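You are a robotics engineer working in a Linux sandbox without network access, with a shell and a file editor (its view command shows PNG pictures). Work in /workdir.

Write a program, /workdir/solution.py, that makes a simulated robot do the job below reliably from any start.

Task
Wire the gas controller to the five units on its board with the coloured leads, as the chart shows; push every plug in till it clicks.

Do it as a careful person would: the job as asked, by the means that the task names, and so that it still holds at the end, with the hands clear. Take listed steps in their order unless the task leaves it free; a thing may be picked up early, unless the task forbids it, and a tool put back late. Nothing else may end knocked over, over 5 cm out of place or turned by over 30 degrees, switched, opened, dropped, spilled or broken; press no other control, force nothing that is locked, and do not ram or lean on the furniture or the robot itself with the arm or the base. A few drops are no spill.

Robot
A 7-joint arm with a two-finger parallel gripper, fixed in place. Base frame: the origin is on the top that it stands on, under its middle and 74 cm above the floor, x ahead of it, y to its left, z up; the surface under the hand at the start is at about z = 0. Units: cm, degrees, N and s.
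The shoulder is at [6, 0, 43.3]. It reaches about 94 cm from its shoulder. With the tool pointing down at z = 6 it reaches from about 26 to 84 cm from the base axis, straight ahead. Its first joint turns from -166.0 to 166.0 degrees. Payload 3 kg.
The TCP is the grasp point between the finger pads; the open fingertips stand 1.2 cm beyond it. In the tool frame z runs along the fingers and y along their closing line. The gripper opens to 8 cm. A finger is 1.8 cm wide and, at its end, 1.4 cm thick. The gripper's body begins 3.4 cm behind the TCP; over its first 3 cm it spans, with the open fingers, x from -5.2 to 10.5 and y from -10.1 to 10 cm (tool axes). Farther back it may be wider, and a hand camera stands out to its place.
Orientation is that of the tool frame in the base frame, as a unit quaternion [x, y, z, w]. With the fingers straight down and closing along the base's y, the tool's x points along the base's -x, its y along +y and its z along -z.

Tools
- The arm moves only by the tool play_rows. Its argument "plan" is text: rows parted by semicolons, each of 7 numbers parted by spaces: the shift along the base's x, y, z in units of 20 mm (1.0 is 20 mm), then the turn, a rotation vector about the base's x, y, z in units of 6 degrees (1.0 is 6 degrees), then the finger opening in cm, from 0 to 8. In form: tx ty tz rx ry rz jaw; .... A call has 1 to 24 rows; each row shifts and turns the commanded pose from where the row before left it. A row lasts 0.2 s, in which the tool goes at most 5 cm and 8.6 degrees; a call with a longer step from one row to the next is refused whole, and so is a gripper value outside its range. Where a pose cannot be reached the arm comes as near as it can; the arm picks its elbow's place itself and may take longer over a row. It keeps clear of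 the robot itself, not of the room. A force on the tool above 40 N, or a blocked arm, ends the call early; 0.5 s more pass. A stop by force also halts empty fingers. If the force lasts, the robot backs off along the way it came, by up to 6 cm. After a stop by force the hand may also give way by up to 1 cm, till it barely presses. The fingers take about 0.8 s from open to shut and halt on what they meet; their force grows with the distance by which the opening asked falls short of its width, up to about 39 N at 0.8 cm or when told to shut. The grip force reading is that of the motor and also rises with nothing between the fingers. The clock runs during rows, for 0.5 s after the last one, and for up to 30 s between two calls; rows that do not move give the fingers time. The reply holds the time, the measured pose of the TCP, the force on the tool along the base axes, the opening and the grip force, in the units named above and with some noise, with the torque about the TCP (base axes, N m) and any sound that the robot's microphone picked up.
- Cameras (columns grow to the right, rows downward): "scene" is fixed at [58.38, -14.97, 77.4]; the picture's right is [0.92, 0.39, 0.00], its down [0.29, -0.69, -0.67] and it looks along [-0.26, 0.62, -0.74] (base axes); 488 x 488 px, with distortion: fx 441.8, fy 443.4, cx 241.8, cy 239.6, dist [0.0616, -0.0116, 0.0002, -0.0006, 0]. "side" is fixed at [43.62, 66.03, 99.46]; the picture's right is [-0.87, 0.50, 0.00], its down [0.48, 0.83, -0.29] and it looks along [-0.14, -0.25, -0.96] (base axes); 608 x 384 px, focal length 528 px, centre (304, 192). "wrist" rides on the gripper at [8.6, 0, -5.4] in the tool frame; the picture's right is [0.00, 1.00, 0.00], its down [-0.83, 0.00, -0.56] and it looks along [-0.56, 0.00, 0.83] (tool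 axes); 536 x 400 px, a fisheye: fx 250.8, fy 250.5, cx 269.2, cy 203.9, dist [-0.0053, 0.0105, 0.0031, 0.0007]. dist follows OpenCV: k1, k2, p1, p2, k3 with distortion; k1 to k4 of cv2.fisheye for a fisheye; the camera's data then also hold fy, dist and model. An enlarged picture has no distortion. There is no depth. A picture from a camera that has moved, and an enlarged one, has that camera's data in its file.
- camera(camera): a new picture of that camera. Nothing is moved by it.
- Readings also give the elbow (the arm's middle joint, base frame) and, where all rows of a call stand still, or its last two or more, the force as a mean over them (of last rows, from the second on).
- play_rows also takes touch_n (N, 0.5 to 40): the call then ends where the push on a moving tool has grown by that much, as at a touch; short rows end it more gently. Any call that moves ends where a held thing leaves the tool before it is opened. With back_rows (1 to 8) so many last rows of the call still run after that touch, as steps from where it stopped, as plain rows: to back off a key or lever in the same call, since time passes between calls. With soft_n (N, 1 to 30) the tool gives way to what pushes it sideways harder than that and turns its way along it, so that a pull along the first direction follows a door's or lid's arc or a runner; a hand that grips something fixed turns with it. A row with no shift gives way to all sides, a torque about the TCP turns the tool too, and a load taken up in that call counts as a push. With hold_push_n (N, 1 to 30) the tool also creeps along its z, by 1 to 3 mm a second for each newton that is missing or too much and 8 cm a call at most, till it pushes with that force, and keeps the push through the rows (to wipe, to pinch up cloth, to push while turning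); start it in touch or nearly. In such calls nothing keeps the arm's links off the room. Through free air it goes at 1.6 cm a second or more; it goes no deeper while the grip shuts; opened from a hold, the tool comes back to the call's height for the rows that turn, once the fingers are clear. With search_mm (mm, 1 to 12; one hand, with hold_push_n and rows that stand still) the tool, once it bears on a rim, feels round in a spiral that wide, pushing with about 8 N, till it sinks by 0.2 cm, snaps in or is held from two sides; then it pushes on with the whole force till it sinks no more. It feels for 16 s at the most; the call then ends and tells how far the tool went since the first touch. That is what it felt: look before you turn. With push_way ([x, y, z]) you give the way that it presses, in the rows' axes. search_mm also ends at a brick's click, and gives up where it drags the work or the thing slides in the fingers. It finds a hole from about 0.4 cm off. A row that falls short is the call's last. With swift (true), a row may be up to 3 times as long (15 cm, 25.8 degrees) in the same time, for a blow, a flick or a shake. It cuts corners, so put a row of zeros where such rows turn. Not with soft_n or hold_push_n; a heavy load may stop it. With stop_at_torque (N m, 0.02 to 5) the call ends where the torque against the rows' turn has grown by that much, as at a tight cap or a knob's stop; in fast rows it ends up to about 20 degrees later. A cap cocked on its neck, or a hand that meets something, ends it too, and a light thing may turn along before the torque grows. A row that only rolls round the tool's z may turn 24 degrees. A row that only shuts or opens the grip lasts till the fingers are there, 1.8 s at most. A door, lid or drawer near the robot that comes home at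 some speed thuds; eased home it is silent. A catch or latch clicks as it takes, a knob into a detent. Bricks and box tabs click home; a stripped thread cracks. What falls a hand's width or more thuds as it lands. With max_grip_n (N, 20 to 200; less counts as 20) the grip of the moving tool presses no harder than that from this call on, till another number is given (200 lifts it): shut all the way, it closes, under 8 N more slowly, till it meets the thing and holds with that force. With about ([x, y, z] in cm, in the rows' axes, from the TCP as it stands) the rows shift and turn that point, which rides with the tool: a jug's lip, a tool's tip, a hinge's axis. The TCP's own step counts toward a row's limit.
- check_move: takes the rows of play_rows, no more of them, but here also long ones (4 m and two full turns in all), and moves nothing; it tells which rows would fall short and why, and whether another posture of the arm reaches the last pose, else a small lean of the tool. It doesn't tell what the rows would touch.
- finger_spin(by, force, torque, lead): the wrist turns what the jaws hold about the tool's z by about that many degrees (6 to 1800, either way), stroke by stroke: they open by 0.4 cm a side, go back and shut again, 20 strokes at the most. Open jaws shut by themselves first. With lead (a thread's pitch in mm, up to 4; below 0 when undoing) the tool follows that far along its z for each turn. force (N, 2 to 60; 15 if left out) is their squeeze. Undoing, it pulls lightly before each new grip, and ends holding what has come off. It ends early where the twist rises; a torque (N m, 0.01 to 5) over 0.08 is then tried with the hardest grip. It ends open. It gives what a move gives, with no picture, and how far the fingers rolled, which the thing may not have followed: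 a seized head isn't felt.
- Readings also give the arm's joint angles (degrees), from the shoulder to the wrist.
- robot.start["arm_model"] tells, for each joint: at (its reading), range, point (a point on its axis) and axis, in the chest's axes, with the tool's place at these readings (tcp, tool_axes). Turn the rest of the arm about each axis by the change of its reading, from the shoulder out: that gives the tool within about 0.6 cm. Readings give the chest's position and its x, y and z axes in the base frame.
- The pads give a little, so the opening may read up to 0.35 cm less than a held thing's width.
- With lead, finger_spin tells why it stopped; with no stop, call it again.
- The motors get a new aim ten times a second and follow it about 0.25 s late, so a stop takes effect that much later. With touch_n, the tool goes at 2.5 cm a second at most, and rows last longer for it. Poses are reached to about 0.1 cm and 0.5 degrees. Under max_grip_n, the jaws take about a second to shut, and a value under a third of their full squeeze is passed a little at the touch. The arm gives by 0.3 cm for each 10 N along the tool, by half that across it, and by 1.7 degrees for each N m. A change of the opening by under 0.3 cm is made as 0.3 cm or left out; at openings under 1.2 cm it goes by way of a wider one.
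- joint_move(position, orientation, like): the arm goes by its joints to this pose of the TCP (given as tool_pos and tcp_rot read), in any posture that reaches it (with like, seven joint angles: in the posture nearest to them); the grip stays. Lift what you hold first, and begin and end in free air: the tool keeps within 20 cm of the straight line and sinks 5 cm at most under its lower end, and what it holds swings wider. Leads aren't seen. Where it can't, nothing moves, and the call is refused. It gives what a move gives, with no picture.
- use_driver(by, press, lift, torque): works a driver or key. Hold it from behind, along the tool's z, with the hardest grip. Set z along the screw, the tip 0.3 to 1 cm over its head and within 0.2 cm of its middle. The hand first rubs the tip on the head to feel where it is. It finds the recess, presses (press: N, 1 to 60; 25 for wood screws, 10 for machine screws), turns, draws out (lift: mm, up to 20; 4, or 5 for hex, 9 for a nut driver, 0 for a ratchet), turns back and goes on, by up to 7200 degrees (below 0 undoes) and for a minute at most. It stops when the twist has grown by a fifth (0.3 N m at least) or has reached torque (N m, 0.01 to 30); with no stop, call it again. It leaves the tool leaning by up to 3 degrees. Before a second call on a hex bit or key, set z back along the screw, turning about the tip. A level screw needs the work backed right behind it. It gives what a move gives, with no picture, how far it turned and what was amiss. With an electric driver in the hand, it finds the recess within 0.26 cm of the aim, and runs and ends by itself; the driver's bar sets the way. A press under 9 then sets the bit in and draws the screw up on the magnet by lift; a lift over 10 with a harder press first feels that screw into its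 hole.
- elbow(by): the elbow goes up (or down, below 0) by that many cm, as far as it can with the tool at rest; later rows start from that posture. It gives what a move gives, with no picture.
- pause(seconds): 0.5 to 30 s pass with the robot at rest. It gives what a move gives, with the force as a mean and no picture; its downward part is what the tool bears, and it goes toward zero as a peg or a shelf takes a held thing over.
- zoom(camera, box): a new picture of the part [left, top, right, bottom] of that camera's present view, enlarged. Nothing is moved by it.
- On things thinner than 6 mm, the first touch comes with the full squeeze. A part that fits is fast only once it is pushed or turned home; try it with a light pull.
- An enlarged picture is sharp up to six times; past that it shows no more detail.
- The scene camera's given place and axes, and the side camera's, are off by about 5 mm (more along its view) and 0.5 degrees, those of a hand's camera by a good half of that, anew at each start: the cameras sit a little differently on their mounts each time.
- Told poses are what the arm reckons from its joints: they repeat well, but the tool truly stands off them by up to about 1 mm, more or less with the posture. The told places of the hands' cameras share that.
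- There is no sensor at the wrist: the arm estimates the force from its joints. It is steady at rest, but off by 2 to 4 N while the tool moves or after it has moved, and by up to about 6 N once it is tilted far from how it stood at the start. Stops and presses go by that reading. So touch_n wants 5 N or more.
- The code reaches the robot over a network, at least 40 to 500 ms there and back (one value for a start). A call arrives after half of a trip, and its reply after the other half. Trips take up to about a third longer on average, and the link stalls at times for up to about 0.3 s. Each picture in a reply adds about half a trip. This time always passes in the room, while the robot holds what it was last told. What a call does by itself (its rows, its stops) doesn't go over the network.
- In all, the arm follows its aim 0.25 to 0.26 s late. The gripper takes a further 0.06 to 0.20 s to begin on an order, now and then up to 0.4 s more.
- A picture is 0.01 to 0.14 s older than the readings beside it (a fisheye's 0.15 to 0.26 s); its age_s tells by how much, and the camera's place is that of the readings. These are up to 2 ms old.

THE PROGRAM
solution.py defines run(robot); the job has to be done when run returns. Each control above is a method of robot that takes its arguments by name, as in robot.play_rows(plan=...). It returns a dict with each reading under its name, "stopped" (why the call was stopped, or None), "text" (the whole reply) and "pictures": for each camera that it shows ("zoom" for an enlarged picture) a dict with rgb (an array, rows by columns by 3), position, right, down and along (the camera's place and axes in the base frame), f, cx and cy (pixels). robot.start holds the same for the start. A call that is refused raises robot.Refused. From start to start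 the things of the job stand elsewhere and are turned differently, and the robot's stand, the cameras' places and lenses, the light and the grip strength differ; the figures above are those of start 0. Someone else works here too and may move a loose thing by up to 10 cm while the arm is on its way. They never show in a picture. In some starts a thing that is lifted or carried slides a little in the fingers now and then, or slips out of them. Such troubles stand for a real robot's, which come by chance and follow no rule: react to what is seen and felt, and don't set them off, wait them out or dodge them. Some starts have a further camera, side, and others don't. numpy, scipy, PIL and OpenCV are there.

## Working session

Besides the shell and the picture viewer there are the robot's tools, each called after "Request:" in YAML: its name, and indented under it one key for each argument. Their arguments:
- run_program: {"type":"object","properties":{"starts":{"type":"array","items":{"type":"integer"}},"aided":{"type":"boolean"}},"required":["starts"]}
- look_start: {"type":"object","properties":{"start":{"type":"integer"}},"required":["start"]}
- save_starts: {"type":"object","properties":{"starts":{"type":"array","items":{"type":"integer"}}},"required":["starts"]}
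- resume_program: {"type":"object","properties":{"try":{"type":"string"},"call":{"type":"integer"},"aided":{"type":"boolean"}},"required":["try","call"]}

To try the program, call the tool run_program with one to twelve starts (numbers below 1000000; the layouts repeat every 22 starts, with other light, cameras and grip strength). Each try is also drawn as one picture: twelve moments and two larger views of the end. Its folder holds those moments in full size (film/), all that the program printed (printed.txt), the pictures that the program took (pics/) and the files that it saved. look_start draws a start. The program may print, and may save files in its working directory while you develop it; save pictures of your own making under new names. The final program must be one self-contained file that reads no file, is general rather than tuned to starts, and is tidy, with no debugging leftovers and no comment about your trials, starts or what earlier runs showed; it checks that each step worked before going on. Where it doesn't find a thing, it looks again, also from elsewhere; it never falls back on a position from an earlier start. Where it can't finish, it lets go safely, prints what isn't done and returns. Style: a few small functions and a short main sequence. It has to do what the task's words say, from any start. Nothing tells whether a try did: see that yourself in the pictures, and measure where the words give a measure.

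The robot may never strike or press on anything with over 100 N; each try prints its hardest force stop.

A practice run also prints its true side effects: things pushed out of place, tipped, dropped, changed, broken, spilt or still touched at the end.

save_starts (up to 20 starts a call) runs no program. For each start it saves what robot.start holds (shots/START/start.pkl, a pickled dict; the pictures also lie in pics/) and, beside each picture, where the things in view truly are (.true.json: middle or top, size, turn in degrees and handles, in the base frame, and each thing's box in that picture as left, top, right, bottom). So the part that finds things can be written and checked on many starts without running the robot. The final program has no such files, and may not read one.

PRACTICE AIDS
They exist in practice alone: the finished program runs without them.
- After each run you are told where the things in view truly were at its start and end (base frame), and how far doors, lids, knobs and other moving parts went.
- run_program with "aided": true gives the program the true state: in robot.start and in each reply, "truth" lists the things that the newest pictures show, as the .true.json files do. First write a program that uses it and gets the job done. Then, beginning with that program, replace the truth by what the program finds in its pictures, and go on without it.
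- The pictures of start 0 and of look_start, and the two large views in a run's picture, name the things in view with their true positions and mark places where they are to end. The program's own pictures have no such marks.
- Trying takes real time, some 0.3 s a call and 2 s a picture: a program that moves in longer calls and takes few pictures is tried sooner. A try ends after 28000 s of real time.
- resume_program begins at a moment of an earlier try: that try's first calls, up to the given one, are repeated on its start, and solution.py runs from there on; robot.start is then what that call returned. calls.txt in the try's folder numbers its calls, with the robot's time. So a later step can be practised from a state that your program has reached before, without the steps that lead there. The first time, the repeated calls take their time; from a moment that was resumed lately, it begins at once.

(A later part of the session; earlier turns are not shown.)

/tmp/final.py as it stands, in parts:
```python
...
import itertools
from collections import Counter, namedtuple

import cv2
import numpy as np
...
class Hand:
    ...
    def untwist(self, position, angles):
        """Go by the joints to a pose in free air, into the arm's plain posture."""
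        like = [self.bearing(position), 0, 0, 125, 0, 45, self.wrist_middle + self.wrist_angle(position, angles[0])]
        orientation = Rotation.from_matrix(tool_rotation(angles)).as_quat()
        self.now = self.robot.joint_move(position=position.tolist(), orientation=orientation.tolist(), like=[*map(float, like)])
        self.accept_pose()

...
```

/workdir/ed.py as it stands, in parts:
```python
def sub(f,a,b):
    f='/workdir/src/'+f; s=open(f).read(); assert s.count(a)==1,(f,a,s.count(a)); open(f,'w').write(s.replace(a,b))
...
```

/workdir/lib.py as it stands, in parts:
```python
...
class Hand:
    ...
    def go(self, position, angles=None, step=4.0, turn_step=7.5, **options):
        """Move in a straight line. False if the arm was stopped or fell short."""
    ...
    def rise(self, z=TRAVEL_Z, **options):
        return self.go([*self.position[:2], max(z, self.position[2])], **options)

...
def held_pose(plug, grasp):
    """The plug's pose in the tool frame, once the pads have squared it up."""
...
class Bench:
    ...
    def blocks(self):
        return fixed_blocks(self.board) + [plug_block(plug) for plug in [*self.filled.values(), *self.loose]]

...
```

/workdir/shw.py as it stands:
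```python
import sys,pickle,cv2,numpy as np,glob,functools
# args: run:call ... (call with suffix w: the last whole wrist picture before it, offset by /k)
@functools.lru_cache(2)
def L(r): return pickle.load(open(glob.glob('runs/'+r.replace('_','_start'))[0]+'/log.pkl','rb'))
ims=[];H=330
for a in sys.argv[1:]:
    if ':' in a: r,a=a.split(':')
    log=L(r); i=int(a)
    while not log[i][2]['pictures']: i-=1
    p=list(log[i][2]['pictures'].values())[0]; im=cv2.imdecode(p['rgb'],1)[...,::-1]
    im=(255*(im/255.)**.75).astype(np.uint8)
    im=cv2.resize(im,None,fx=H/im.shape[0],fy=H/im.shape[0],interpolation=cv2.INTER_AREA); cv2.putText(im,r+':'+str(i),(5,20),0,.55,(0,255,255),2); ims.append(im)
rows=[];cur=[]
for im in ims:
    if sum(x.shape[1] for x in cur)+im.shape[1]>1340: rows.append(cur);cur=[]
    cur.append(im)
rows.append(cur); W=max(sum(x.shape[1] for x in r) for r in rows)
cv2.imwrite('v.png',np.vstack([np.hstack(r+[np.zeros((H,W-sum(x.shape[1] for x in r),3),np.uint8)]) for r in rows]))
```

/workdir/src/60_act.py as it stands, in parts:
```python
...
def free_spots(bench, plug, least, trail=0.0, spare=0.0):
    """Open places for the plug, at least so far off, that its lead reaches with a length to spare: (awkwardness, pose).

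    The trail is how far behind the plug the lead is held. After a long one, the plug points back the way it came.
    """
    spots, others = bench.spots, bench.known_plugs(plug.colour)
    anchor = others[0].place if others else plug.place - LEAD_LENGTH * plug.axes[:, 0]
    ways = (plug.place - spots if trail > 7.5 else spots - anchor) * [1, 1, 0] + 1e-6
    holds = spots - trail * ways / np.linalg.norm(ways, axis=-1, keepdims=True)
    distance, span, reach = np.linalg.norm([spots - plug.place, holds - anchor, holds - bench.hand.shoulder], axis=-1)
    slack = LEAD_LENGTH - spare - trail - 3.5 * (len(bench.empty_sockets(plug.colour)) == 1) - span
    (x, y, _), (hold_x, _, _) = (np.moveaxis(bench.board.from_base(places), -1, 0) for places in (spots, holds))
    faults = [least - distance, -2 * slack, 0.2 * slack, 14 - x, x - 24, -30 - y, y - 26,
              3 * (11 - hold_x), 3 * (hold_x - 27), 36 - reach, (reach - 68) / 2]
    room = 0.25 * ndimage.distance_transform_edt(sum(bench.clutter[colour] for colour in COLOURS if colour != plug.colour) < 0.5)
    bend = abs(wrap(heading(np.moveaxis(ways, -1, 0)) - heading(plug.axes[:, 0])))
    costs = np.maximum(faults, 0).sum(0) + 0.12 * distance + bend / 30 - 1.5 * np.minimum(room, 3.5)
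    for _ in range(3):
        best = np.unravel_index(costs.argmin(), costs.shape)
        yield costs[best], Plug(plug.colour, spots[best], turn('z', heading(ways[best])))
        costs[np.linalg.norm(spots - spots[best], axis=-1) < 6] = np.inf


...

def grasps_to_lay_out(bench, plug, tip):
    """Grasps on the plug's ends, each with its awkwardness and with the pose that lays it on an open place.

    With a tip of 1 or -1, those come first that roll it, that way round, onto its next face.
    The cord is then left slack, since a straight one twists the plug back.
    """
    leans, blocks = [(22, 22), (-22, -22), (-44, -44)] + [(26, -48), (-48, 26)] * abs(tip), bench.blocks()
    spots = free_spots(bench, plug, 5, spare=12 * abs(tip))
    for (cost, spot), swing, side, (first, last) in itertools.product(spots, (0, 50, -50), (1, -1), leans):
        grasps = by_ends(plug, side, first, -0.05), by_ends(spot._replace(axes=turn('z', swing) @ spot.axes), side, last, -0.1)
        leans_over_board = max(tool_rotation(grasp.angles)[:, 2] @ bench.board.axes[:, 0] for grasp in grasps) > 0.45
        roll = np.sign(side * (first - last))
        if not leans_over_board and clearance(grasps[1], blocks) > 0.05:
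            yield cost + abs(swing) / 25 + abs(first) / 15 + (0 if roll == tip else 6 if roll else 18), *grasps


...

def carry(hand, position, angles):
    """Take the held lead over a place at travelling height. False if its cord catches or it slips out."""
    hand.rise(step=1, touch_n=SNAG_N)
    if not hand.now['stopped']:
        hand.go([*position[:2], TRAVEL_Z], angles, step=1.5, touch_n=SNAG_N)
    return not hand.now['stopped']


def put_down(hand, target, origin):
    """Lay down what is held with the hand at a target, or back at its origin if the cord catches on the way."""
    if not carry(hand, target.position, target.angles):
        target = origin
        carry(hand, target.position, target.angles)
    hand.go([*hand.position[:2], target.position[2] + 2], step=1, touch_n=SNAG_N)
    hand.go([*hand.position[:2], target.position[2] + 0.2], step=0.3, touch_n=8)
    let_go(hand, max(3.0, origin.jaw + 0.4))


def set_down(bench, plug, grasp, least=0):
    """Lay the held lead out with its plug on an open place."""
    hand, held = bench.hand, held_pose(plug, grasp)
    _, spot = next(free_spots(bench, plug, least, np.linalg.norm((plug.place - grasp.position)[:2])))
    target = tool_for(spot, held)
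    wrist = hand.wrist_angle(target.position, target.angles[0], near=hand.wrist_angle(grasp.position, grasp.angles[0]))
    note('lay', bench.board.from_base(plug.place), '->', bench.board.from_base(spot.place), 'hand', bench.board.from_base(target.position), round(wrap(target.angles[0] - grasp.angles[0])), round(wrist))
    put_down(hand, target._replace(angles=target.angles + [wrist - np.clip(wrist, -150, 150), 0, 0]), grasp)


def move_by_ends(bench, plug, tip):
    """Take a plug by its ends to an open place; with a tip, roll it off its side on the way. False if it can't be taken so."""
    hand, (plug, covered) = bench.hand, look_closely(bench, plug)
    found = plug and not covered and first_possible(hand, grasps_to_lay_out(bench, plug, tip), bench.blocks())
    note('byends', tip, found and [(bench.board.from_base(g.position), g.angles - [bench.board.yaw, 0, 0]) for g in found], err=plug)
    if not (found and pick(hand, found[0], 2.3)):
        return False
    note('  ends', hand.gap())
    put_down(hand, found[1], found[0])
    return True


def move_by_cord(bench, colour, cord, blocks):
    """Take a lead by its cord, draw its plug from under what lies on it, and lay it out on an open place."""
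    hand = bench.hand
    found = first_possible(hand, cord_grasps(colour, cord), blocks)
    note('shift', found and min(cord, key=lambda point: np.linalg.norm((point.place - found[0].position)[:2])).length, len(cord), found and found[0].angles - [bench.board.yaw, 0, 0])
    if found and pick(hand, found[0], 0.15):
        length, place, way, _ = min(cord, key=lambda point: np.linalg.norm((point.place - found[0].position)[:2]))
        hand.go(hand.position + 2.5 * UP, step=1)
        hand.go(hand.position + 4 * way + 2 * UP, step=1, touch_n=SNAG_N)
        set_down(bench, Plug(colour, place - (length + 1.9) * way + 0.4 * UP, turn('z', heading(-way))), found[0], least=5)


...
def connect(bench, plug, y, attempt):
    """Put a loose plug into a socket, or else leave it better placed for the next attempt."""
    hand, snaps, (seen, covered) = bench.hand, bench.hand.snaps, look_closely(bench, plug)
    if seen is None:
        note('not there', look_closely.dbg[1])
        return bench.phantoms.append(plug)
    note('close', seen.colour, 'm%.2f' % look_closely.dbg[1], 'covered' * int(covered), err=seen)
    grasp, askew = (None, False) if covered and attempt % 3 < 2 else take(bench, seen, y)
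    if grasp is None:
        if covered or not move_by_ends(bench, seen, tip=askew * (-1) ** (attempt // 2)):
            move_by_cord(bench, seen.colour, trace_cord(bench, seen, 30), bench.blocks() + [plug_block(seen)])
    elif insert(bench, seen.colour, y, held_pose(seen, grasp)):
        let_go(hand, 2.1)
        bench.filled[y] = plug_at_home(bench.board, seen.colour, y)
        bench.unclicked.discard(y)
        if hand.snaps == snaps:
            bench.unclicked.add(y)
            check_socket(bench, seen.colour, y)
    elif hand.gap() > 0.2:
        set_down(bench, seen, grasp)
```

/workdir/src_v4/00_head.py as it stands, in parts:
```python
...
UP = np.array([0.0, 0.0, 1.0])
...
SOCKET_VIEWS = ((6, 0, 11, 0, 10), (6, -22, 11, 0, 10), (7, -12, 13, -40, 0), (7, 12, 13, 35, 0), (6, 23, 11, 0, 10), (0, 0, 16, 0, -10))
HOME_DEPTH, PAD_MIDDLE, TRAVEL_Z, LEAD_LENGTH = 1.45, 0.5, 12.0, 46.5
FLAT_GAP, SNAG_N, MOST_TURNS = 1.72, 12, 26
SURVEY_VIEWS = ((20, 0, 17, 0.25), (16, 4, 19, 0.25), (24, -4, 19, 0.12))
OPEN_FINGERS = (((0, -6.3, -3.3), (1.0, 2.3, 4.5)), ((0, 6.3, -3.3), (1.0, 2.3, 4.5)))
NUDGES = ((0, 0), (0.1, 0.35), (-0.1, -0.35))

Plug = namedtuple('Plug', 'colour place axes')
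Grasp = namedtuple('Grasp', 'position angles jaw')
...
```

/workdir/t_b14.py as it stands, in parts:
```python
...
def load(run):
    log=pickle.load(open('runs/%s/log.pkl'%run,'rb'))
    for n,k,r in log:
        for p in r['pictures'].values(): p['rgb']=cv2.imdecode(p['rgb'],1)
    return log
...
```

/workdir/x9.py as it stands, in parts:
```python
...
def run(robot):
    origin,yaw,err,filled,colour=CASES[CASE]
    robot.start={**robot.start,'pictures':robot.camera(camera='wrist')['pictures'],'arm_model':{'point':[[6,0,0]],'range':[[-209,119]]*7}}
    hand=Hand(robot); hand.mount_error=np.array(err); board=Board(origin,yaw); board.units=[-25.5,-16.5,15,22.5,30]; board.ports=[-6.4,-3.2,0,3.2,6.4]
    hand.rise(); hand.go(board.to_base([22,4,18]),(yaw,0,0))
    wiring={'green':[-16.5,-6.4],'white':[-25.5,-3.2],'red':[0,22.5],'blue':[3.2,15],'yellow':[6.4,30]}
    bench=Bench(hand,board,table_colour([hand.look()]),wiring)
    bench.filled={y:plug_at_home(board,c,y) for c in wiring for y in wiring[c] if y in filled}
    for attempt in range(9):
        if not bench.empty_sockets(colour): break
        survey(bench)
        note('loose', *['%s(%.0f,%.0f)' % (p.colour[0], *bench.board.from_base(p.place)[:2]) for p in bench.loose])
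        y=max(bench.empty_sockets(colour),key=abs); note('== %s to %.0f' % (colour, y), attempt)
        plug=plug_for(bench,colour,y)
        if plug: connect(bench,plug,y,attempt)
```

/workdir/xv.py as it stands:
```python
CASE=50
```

View /workdir/v.png

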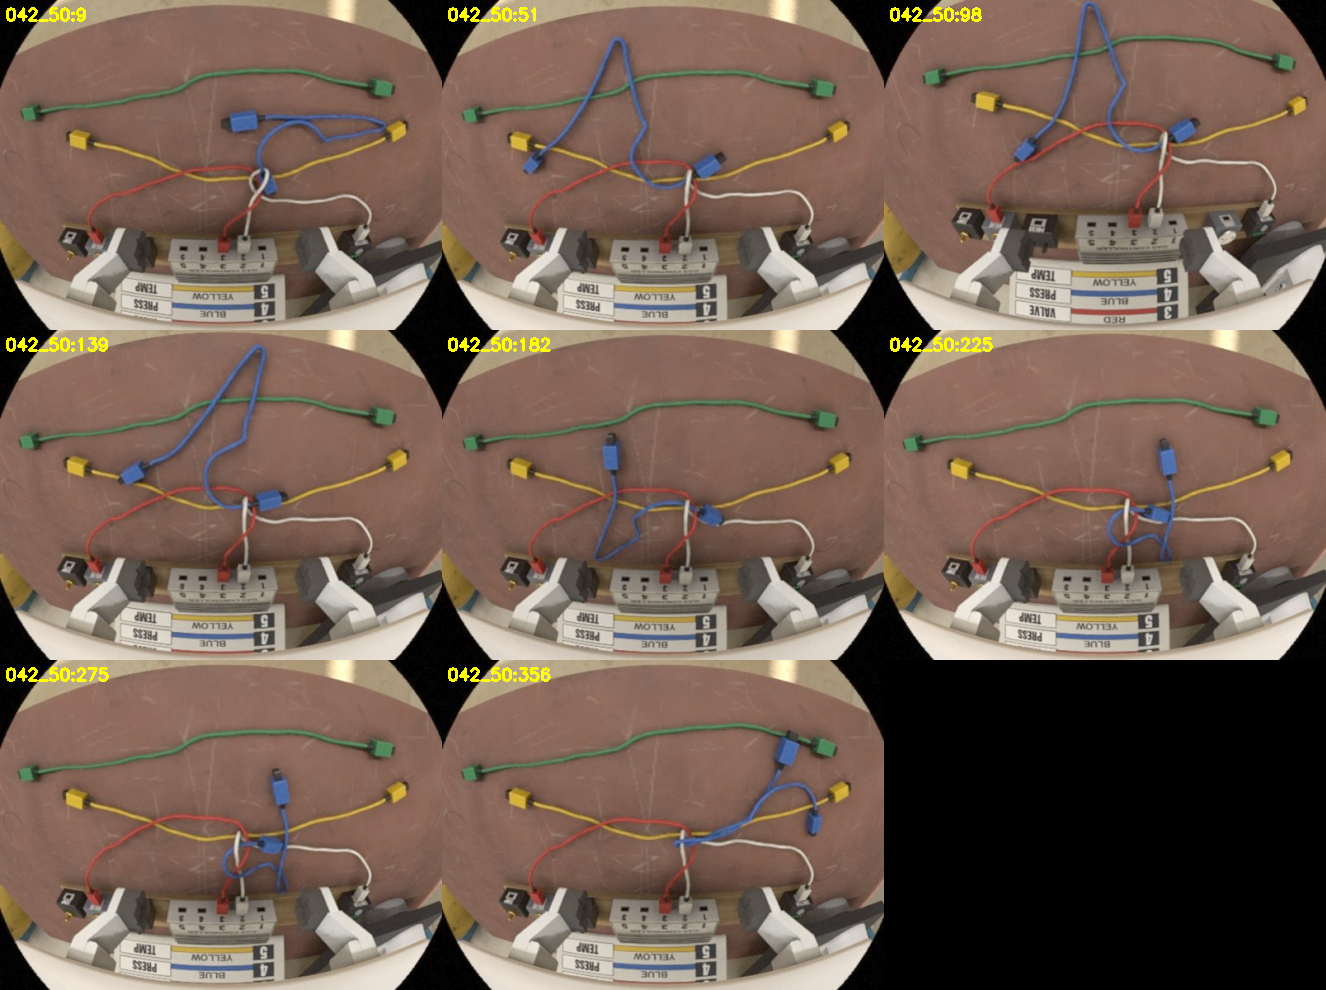

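```bash
cd /workdir && python - <<'EOF'
from ed import *
sub('00_head.py',"HOME_DEPTH, PAD_MIDDLE, TRAVEL_Z, LEAD_LENGTH = 1.45, 0.5, 12.0, 46.5\nFLAT_GAP, SNAG_N, MOST_TURNS = 1.72, 12, 26\n",
 "HOME_DEPTH, PAD_MIDDLE, LEAD_LENGTH, LONG_TRAIL = 1.45, 0.5, 46.5, 7.5\nTRAVEL_Z, DRAG_Z, FLAT_GAP, SNAG_N, MOST_TURNS = 12.0, 4.5, 1.72, 12, 60\n")
sub('00_head.py',"NUDGES = ((0, 0), (0.1, 0.35), (-0.1, -0.35))\n","NUDGES = ((0, 0), (0.1, 0.35), (-0.1, -0.35))\nROLLS = ((1, 12), (-1, 12), (1, 0), (1, 18), (-1, 0), (-1, 18))\n")
sub('60_act.py',"if trail > 7.5 else","if trail > LONG_TRAIL else")
sub('60_act.py','''def grasps_to_lay_out(bench, plug, tip):''','''def grasps_to_lay_out(bench, plug, tip, spare):''')
sub('60_act.py','''    The cord is then left slack, since a straight one twists the plug back.
''','''    Spare length in the cord takes up the twist, which would else roll the plug back.
''')
sub('60_act.py',"spare=12 * abs(tip))","spare=spare)")
sub('60_act.py','''def carry(hand, position, angles):
    """Take the held lead over a place at travelling height. False if its cord catches or it slips out."""
    hand.rise(step=1, touch_n=SNAG_N)
    if not hand.now['stopped']:
        hand.go([*position[:2], TRAVEL_Z], angles, step=1.5, touch_n=SNAG_N)
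''','''def carry(hand, position, angles, z=TRAVEL_Z):
    """Take the held lead over a place at a height. False if its cord catches or it slips out."""
    hand.rise(z, step=1, touch_n=SNAG_N)
    if not hand.now['stopped']:
        hand.go([*position[:2], z], angles, step=1.5, touch_n=SNAG_N)
''')
sub('60_act.py','''def put_down(hand, target, origin):''','''def put_down(hand, target, origin, z=TRAVEL_Z):''')
sub('60_act.py','''    if not carry(hand, target.position, target.angles):
        target = origin
        carry(hand, target.position, target.angles)
''','''    if not carry(hand, target.position, target.angles, z):
        target = origin
        carry(hand, target.position, target.angles, z)
''')
sub('60_act.py','''    """Lay the held lead out with its plug on an open place."""
    hand, held = bench.hand, held_pose(plug, grasp)
    _, spot = next(free_spots(bench, plug, least, np.linalg.norm((plug.place - grasp.position)[:2])))
''','''    """Lay the held lead out with its plug on an open place. Held far from the plug it stays low, since it would kink if hung up."""
    hand, held, trail = bench.hand, held_pose(plug, grasp), np.linalg.norm((plug.place - grasp.position)[:2])
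    _, spot = next(free_spots(bench, plug, least, trail))
''')
sub('60_act.py','''    put_down(hand, target._replace(angles=target.angles + [wrist - np.clip(wrist, -150, 150), 0, 0]), grasp)
''','''    target = target._replace(angles=target.angles + [wrist - np.clip(wrist, -150, 150), 0, 0])
    put_down(hand, target, grasp, DRAG_Z if trail > LONG_TRAIL else TRAVEL_Z)
''')
sub('60_act.py',"def move_by_ends(bench, plug, tip):","def move_by_ends(bench, plug, tip=0, spare=0):")
sub('60_act.py',"grasps_to_lay_out(bench, plug, tip), bench.blocks())","grasps_to_lay_out(bench, plug, tip, spare), bench.blocks())")
sub('60_act.py',"hand.go(hand.position + 4 * way + 2 * UP, step=1, touch_n=SNAG_N)","hand.go(hand.position + 4 * way + 0.6 * UP, step=1, touch_n=SNAG_N)")
sub('60_act.py',"move_by_ends(bench, seen, tip=askew * (-1) ** (attempt // 2)):","move_by_ends(bench, seen, *(ROLLS[attempt % len(ROLLS)] if askew else ())):")
EOF
grep -n "board\|==\|lay\|shift" runs/037_start46/notes.txt | cut -c1-160; sed -i 's/range(9)/range(6)/' x9.py; sh mk.sh "x9.py xv.py" && echo built
```

```text
1:19 board [20.07 44.94  0.  ] -0.07 [-0.35  0.24  0.79 -0.08 -0.26 -0.12]
3:26 == blue to 15 0
10:66 == blue to 3 0
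14:79 shift 15 30 [34.44  0.    0.  ]
15:87 lay [ -5.69 -14.29   0.65] -> [ 9.5  -5.75  0.8 ] hand [24.23  2.53  1.48] -5 -113
17:101 == blue to 3 1
28:157 == red to 22 0
32:190 shift None 30 None
34:197 == red to 22 1
38:230 shift None 30 None
40:237 == red to 22 2
44:270 shift None 30 None
46:277 == red to 22 3
50:310 shift None 30 None
52:317 == red to 22 4
56:350 shift None 30 None
58:357 == red to 0 0
65:397 == red to 22 5
69:432 shift 19 30 [-18.65   0.     0.  ]
70:440 lay [-6.44 25.99  0.65] -> [8.25 7.75 0.8 ] hand [20.13 -7.    1.48] -33 -36
72:454 == red to 22 6
78:495 == white to -25 0
85:535 == white to -3 0
87:544 shift 4 30 [-81.44   0.     8.  ]
88:552 lay [13.   12.13  0.88] -> [17.5  14.25  0.8 ] hand [15.26  8.71  1.48] -31 38
90:566 == white to -3 1
97:605 == yellow to 30 0
104:645 == yellow to 6 0
111:685 == green to -16 0
118:725 == green to -6 0
125:764 == red to 22 7
built
```

Request:
resume_program:
  try: "037_start50"
  call: 236

```text
start 50: the program ran to its end; ended at 932 s after 263 calls; force stops 0; side effects: none; picture: runs/043_start50/film.png
truly, at the start (base frame, cm): white lead middle [24.6, 35.1, 0.5]; white plug middle [27.4, 13.0, 0.8], turned -152.0 degrees; white plug middle [23.4, 57.5, 0.9], turned 25.0 degrees; green lead middle [43.6, 48.9, 0.3]; green plug middle [46.0, 25.1, 0.8], turned -168.0 degrees; green plug middle [44.1, 72.7, 0.8], turned -3.0 degrees; blue lead middle [28.6, 52.9, 0.5]; blue plug middle [42.8, 36.6, 0.8], turned -117.0 degrees; blue plug middle [25.4, 75.5, 0.8], turned -3.0 degrees; red lead middle [25.3, 44.3, 0.3]; red plug middle [21.2, 20.7, 0.8], turned 175.0 degrees; red plug middle [29.6, 67.8, 0.8], turned -7.0 degrees; yellow lead middle [40.1, 41.1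, 0.3]; yellow plug middle [41.4, 17.2, 0.8], turned -175.0 degrees; yellow plug middle [39.1, 65.0, 0.8], turned 3.0 degrees; wiring chart middle [-7.0, 51.2, 13.3], turned 89.0 degrees
truly, at the end (base frame, cm): white lead middle [31.2, 33.9, 1.3]; white plug middle [21.1, 19.5, 3.4], turned 90.0 degrees; white plug middle [21.2, 41.9, 3.4], turned 92.0 degrees; green lead middle [45.6, 48.9, 0.3]; green plug middle [46.4, 25.3, 0.8], turned 172.0 degrees; green plug middle [44.1, 72.6, 0.8], turned -2.0 degrees; blue lead middle [28.6, 53.1, 1.8]; blue plug middle [21.1, 48.2, 3.4], turned 90.0 degrees; blue plug middle [21.1, 60.0, 3.4], turned -90.0 degrees; red lead middle [30.5, 52.2, 1.4]; red plug middle [21.2, 44.9, 3.5], turned 88.0 degrees; red plug middle [21.1, 67.5, 3.4], turned 89.0 degrees; yellow lead middle [40.0, 41.2, 0.3]; yellow plug middle [41.4, 17.3, 0.8], turned -175.0 degrees; yellow plug middle [39.0, 65.1, 0.8], turned 1.0 degrees; wiring chart middle [-7.0, 51.2, 13.3], turned 89.0 degrees
```

```bash
cd /workdir; cat runs/043_start50/notes.txt runs/043_start50/printed.txt | cut -c1-200
```

```text
11 loose g(26,-19) g(24,28) y(21,-27) y(19,20) b(22,-7) b(5,31)
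11 == blue to 15 0
15 close blue m1.00 
15 nograsp
43 byends 0 None
48 shift 27 30 [-30.98   0.     0.  ]
56 lay [-8.64 26.19  0.65] -> [7.75 7.5  0.8 ] hand [ 25.02 -12.19   1.48] -18 -46
58    ! row 4: TOUCH [-4.6, 2.2, -0.6] [32.3 42.   4.4]
72 loose g(26,-19) g(24,27) y(21,-27) b(24,-6) y(19,20) b(4,28)
72 == blue to 15 1
76 close blue m1.00 
76 nograsp
81 byends 0 [(array([ 4.71, 27.45,  2.71]), array([161.83,   1.74, -22.  ])), (array([15.17, 17.29,  2.51]), array([202.97,  -0.  , -22.  ]))]
88   ends 2.67
92    ! row 8: TOUCH [-0.9, -1.2, 1.7] [35.2 62.4  2.8]
102 loose g(26,-19) g(24,27) b(16,19) y(21,-27) y(19,20) b(21,-7)
102 == blue to 15 2
106 close blue m1.00 
112    ! row 10: TOUCH [-1.8, 0.5, 0.9] [35.5 64.   2.5]
112 missed 2.69 [ 0.05 -0.    0.51]
120 byends 0 [(array([14.8 , 19.2 ,  2.83]), array([189.22,   2.82,  22.  ])), (array([15.29, 14.08,  2.51]), array([193.62,  -0.  ,  22.  ]))]
127 missed 0.0 [-0.05 -0.02 -0.01]
134 shift 1 2 [-72.07   0.     8.  ]
140 missed 0.0 [0.02 0.01 0.04]
150 loose g(26,-19) g(24,27) b(16,20) y(19,20) b(22,-5) y(21,-27)
150 == blue to 15 3
154 close blue m1.00 
160    ! row 8: TOUCH [-1.3, 0.8, 1.8] [35.5 64.2  3.3]
160 missed 3.1 [0.02 0.04 0.99]
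168 byends 0 [(array([16.29, 19.85,  2.83]), array([188.94,   2.88, -22.  ])), (array([16.45, 14.97,  2.51]), array([197.57,  -0.  , -22.  ]))]
175   ends 2.69
189 loose g(26,-19) g(24,27) y(21,-27) b(22,-5) b(18,16) y(19,20)
189 == blue to 15 4
193 close blue m0.99 
201 grasp [-100.61    0.      6.21] gap 1.77 [-1.1 -0.3  0.3] cover 0.00 
206 hold blue m0.97 [-0.08 -0.06 -0.09]
215  push [-0.02 -0.02  0.11] 1 [  64.   53.   10.  102.   -6.   30. -104.]
218  rock [-0.03 -0.04  0.11] [15.3  2.1 -3.4] 1
229 loose g(26,-19) g(24,27) b(22,-6) y(21,-27) y(19,20)
229 == blue to 3 5
233 close blue m0.96 
242 grasp [154.01   0.     2.62] gap 1.73 [-1.2  1.2  2. ] cover 0.00 
248 hold blue m1.00 [ 0.39 -0.07 -0.05]
257  push [-0.14 -0.05  0.1 ] 1 [  55.   43.   13.  126.   -0.   15. -115.]
259  rock [-0.14 -0.07  0.11] [13.8  0.3 -3. ] 1
```

```bash
cd /workdir && python - <<'EOF'
import pickle,numpy as np
log=pickle.load(open('runs/043_start50/log.pkl','rb'))
for i in range(49,66):
    n,k,r=log[i]; print(i,n,np.round(r.get('tool_pos',0),1),r.get('ft_force'),r.get('finger_gap'),(r.get('stopped') or '')[:60])
EOF
python shw.py 043_50:9 47 70 100 148 187 && echo ok
```

```text
49 play_rows [27.5 47.2 12. ] [-2.9, 0.4, -0.6] 2.65 
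50 play_rows [27.5 47.2  3.9] [-1.4, 1.4, -0.7] 2.65 
51 play_rows [27.5 47.2  3.9] [-1.3, 1.3, -0.8] 2.65 
52 play_rows [27.4 47.2  3.8] [-0.4, 1.2, -0.8] 2.62 
53 play_rows [27.5 47.3  1.4] [-0.8, 2.1, 3.4] 2.62 
54 play_rows [27.4 47.2  1.4] [-0.9, 0.8, 1.1] 0.35 
55 play_rows [27.4 47.2  3.8] [-2.3, 0.3, -1.6] 0.32 
56 play_rows [29.7 44.   4.4] [-2.8, 1.7, -2.1] 0.32 
57 play_rows [29.6 44.   4.4] [-2.7, 1.5, -2.1] 0.32 
58 play_rows [32.3 42.   4.4] [-4.6, 2.2, -0.6] 0.32 stopped in row 4: the force on the tool changed by as much a
59 play_rows [32.3 42.   4.6] [-4.2, 2.9, 0.5] 0.32 
60 play_rows [27.6 47.3  4.6] [-0.8, -0.2, -1.3] 0.32 
61 play_rows [27.6 47.4  3.4] [-2.1, -0.6, -0.1] 0.32 
62 play_rows [27.6 47.3  1.6] [-2.5, -0.2, -0.3] 0.32 
63 play_rows [27.6 47.3  1.6] [-0.2, 1.3, -0.1] 2.99 
64 play_rows [27.6 47.3  4.1] [-1.3, 0.4, -1.4] 3.04 
65 play_rows [27.6 47.2 12.1] [-1.7, 1.7, -0.5] 3.04 
ok
```

View /workdir/v.png

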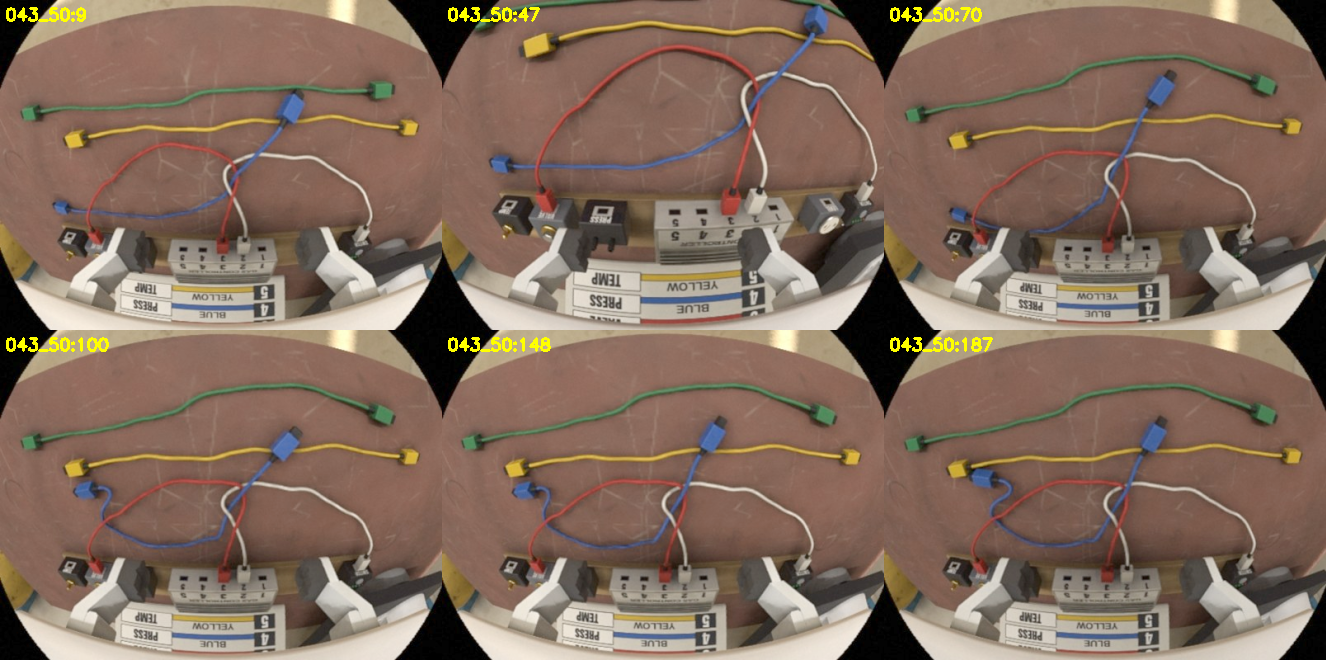

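```bash
cd /workdir && python - <<'EOF'
from ed import *
sub('00_head.py',"12.0, 4.5, 1.72","12.0, 6.3, 1.72")
sub('60_act.py',"4 * way + 0.6 * UP","4 * way + 2 * UP")
EOF
sh mk.sh "x9.py xv.py" && echo built
```

```text
built
```

Request:
resume_program:
  try: "037_start50"
  call: 236

```text
start 50: the program ran to its end; ended at 826 s after 180 calls; force stops 0; side effects: none; picture: runs/044_start50/film.png
truly, at the start (base frame, cm): white lead middle [24.6, 35.1, 0.5]; white plug middle [27.4, 13.0, 0.8], turned -152.0 degrees; white plug middle [23.4, 57.5, 0.9], turned 25.0 degrees; green lead middle [43.6, 48.9, 0.3]; green plug middle [46.0, 25.1, 0.8], turned -168.0 degrees; green plug middle [44.1, 72.7, 0.8], turned -3.0 degrees; blue lead middle [28.6, 52.9, 0.5]; blue plug middle [42.8, 36.6, 0.8], turned -117.0 degrees; blue plug middle [25.4, 75.5, 0.8], turned -3.0 degrees; red lead middle [25.3, 44.3, 0.3]; red plug middle [21.2, 20.7, 0.8], turned 175.0 degrees; red plug middle [29.6, 67.8, 0.8], turned -7.0 degrees; yellow lead middle [40.1, 41.1, 0.3]; yellow plug middle [41.4, 17.2, 0.8], turned -175.0 degrees; yellow plug middle [39.1, 65.0, 0.8], turned 3.0 degrees; wiring chart middle [-7.0, 51.2, 13.3], turned 89.0 degrees
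truly, at the end (base frame, cm): white lead middle [31.5, 33.4, 1.2]; white plug middle [21.1, 19.5, 3.4], turned 90.0 degrees; white plug middle [21.2, 41.8, 3.4], turned 91.0 degrees; green lead middle [43.8, 48.9, 0.3]; green plug middle [46.0, 25.1, 0.8], turned -171.0 degrees; green plug middle [44.1, 72.7, 0.8], turned -3.0 degrees; blue lead middle [30.6, 49.7, 2.4]; blue plug middle [21.1, 48.2, 3.5], turned -90.0 degrees; blue plug middle [21.2, 59.9, 3.4], turned 87.0 degrees; red lead middle [31.2, 52.6, 1.8]; red plug middle [21.2, 44.9, 3.5], turned 88.0 degrees; red plug middle [21.1, 67.5, 3.4], turned 89.0 degrees; yellow lead middle [40.2, 41.1, 0.3]; yellow plug middle [41.4, 17.2, 0.8], turned -175.0 degrees; yellow plug middle [39.1, 65.0, 0.8], turned 4.0 degrees; wiring chart middle [-7.0, 51.2, 13.3], turned 89.0 degrees
```

```bash
cd /workdir; cat runs/044_start50/notes.txt runs/044_start50/printed.txt | cut -c1-200
```

```text
11 loose g(26,-19) g(24,28) y(21,-27) y(19,20) b(22,-7) b(5,31)
11 == blue to 15 0
15 close blue m1.00 
30 grasp [100.59  17.    -8.24] gap 1.7 [-0.7 -2.   6. ] cover 0.00 
36 hold blue m0.99 [ 0.2   0.03 -0.14]
45  push [ 0.26 -0.08  0.14] 0 [ 92.  53. -18. 101.  33.  34.  53.]
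48  rock [ 0.21 -0.12  0.13] [13.1  5.9 -4.8] 0
50  rock [-0.18 -0.11  0.07] [14.6  5.1 -5.5] 1
62 loose g(26,-19) g(24,28) b(22,-7) y(21,-27) y(19,20)
62 == blue to 3 1
66 close blue m0.99 
75 grasp [142.79   0.    -0.95] gap 1.52 [-1.4 -0.6 -0.6] cover 0.00 
84 byends -1 [(array([22.26, -8.34,  2.8 ]), array([-118.9 ,   -1.17,   26.  ])), (array([19.46, -9.96,  2.  ]), array([-146.88,    0.  ,  -48.  ]))]
90   ends 2.67
104 loose g(26,-19) g(24,28) y(21,-27) y(19,20) b(17,-12)
104 == blue to 3 2
108 close blue m0.74 
116 grasp [-45.92   0.     3.38] gap 1.54 [-1.7  0.2  0. ] cover 0.00 
124 byends 1 [(array([ 18.52, -11.85,   2.76]), array([43.62, 15.2 , 26.  ])), (array([ 16.89, -19.65,   2.  ]), array([ 75.42,  -0.  , -48.  ]))]
130   ends 2.67
134    ! row 8: TOUCH [-0.7, -0.3, 2.3] [36.8 25.4  2.5]
139 untwist [-20.  80.  88. 118. -83.  83. -82.]
140    -> [  46.    6.    2.  129.    0.   45. -133.]
146 loose g(26,-19) b(18,-21) g(24,27) y(21,-27) y(19,20)
146 == blue to 3 3
150 close blue m0.98 
159 grasp [137.35   0.     7.53] gap 1.73 [-1.8  0.1  0.6] cover 0.00 
165 hold blue m1.00 [ 0.09 -0.05 -0.  ]
174  push [-0.11 -0.01  0.12] 1 [  62.   42.    8.  128.   -0.   12. -112.]
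176  rock [-0.12 -0.03  0.12] [11.6  1.  -0.5] 1
```

```bash
cd /workdir && python - <<'EOF'
from ed import *
sub('20_hand.py','''        self.now = self.robot.joint_move(position=position.tolist(), orientation=orientation.tolist(), like=[*map(float, like)])
''','''        with suppress(self.robot.Refused):
            self.now = self.robot.joint_move(position=position.tolist(), orientation=orientation.tolist(), like=[*map(float, like)])
''')
sub('20_hand.py',"into the arm's plain posture.","into the arm's plain posture; stay if there is no way.")
sub('00_head.py',"from collections import Counter, namedtuple\n","from collections import Counter, namedtuple\nfrom contextlib import suppress\n")
EOF
cp -r src src_v5; python strip.py /tmp/final.py; sh mk.sh && echo built
```

```text
1132 lines, longest 148
built
```

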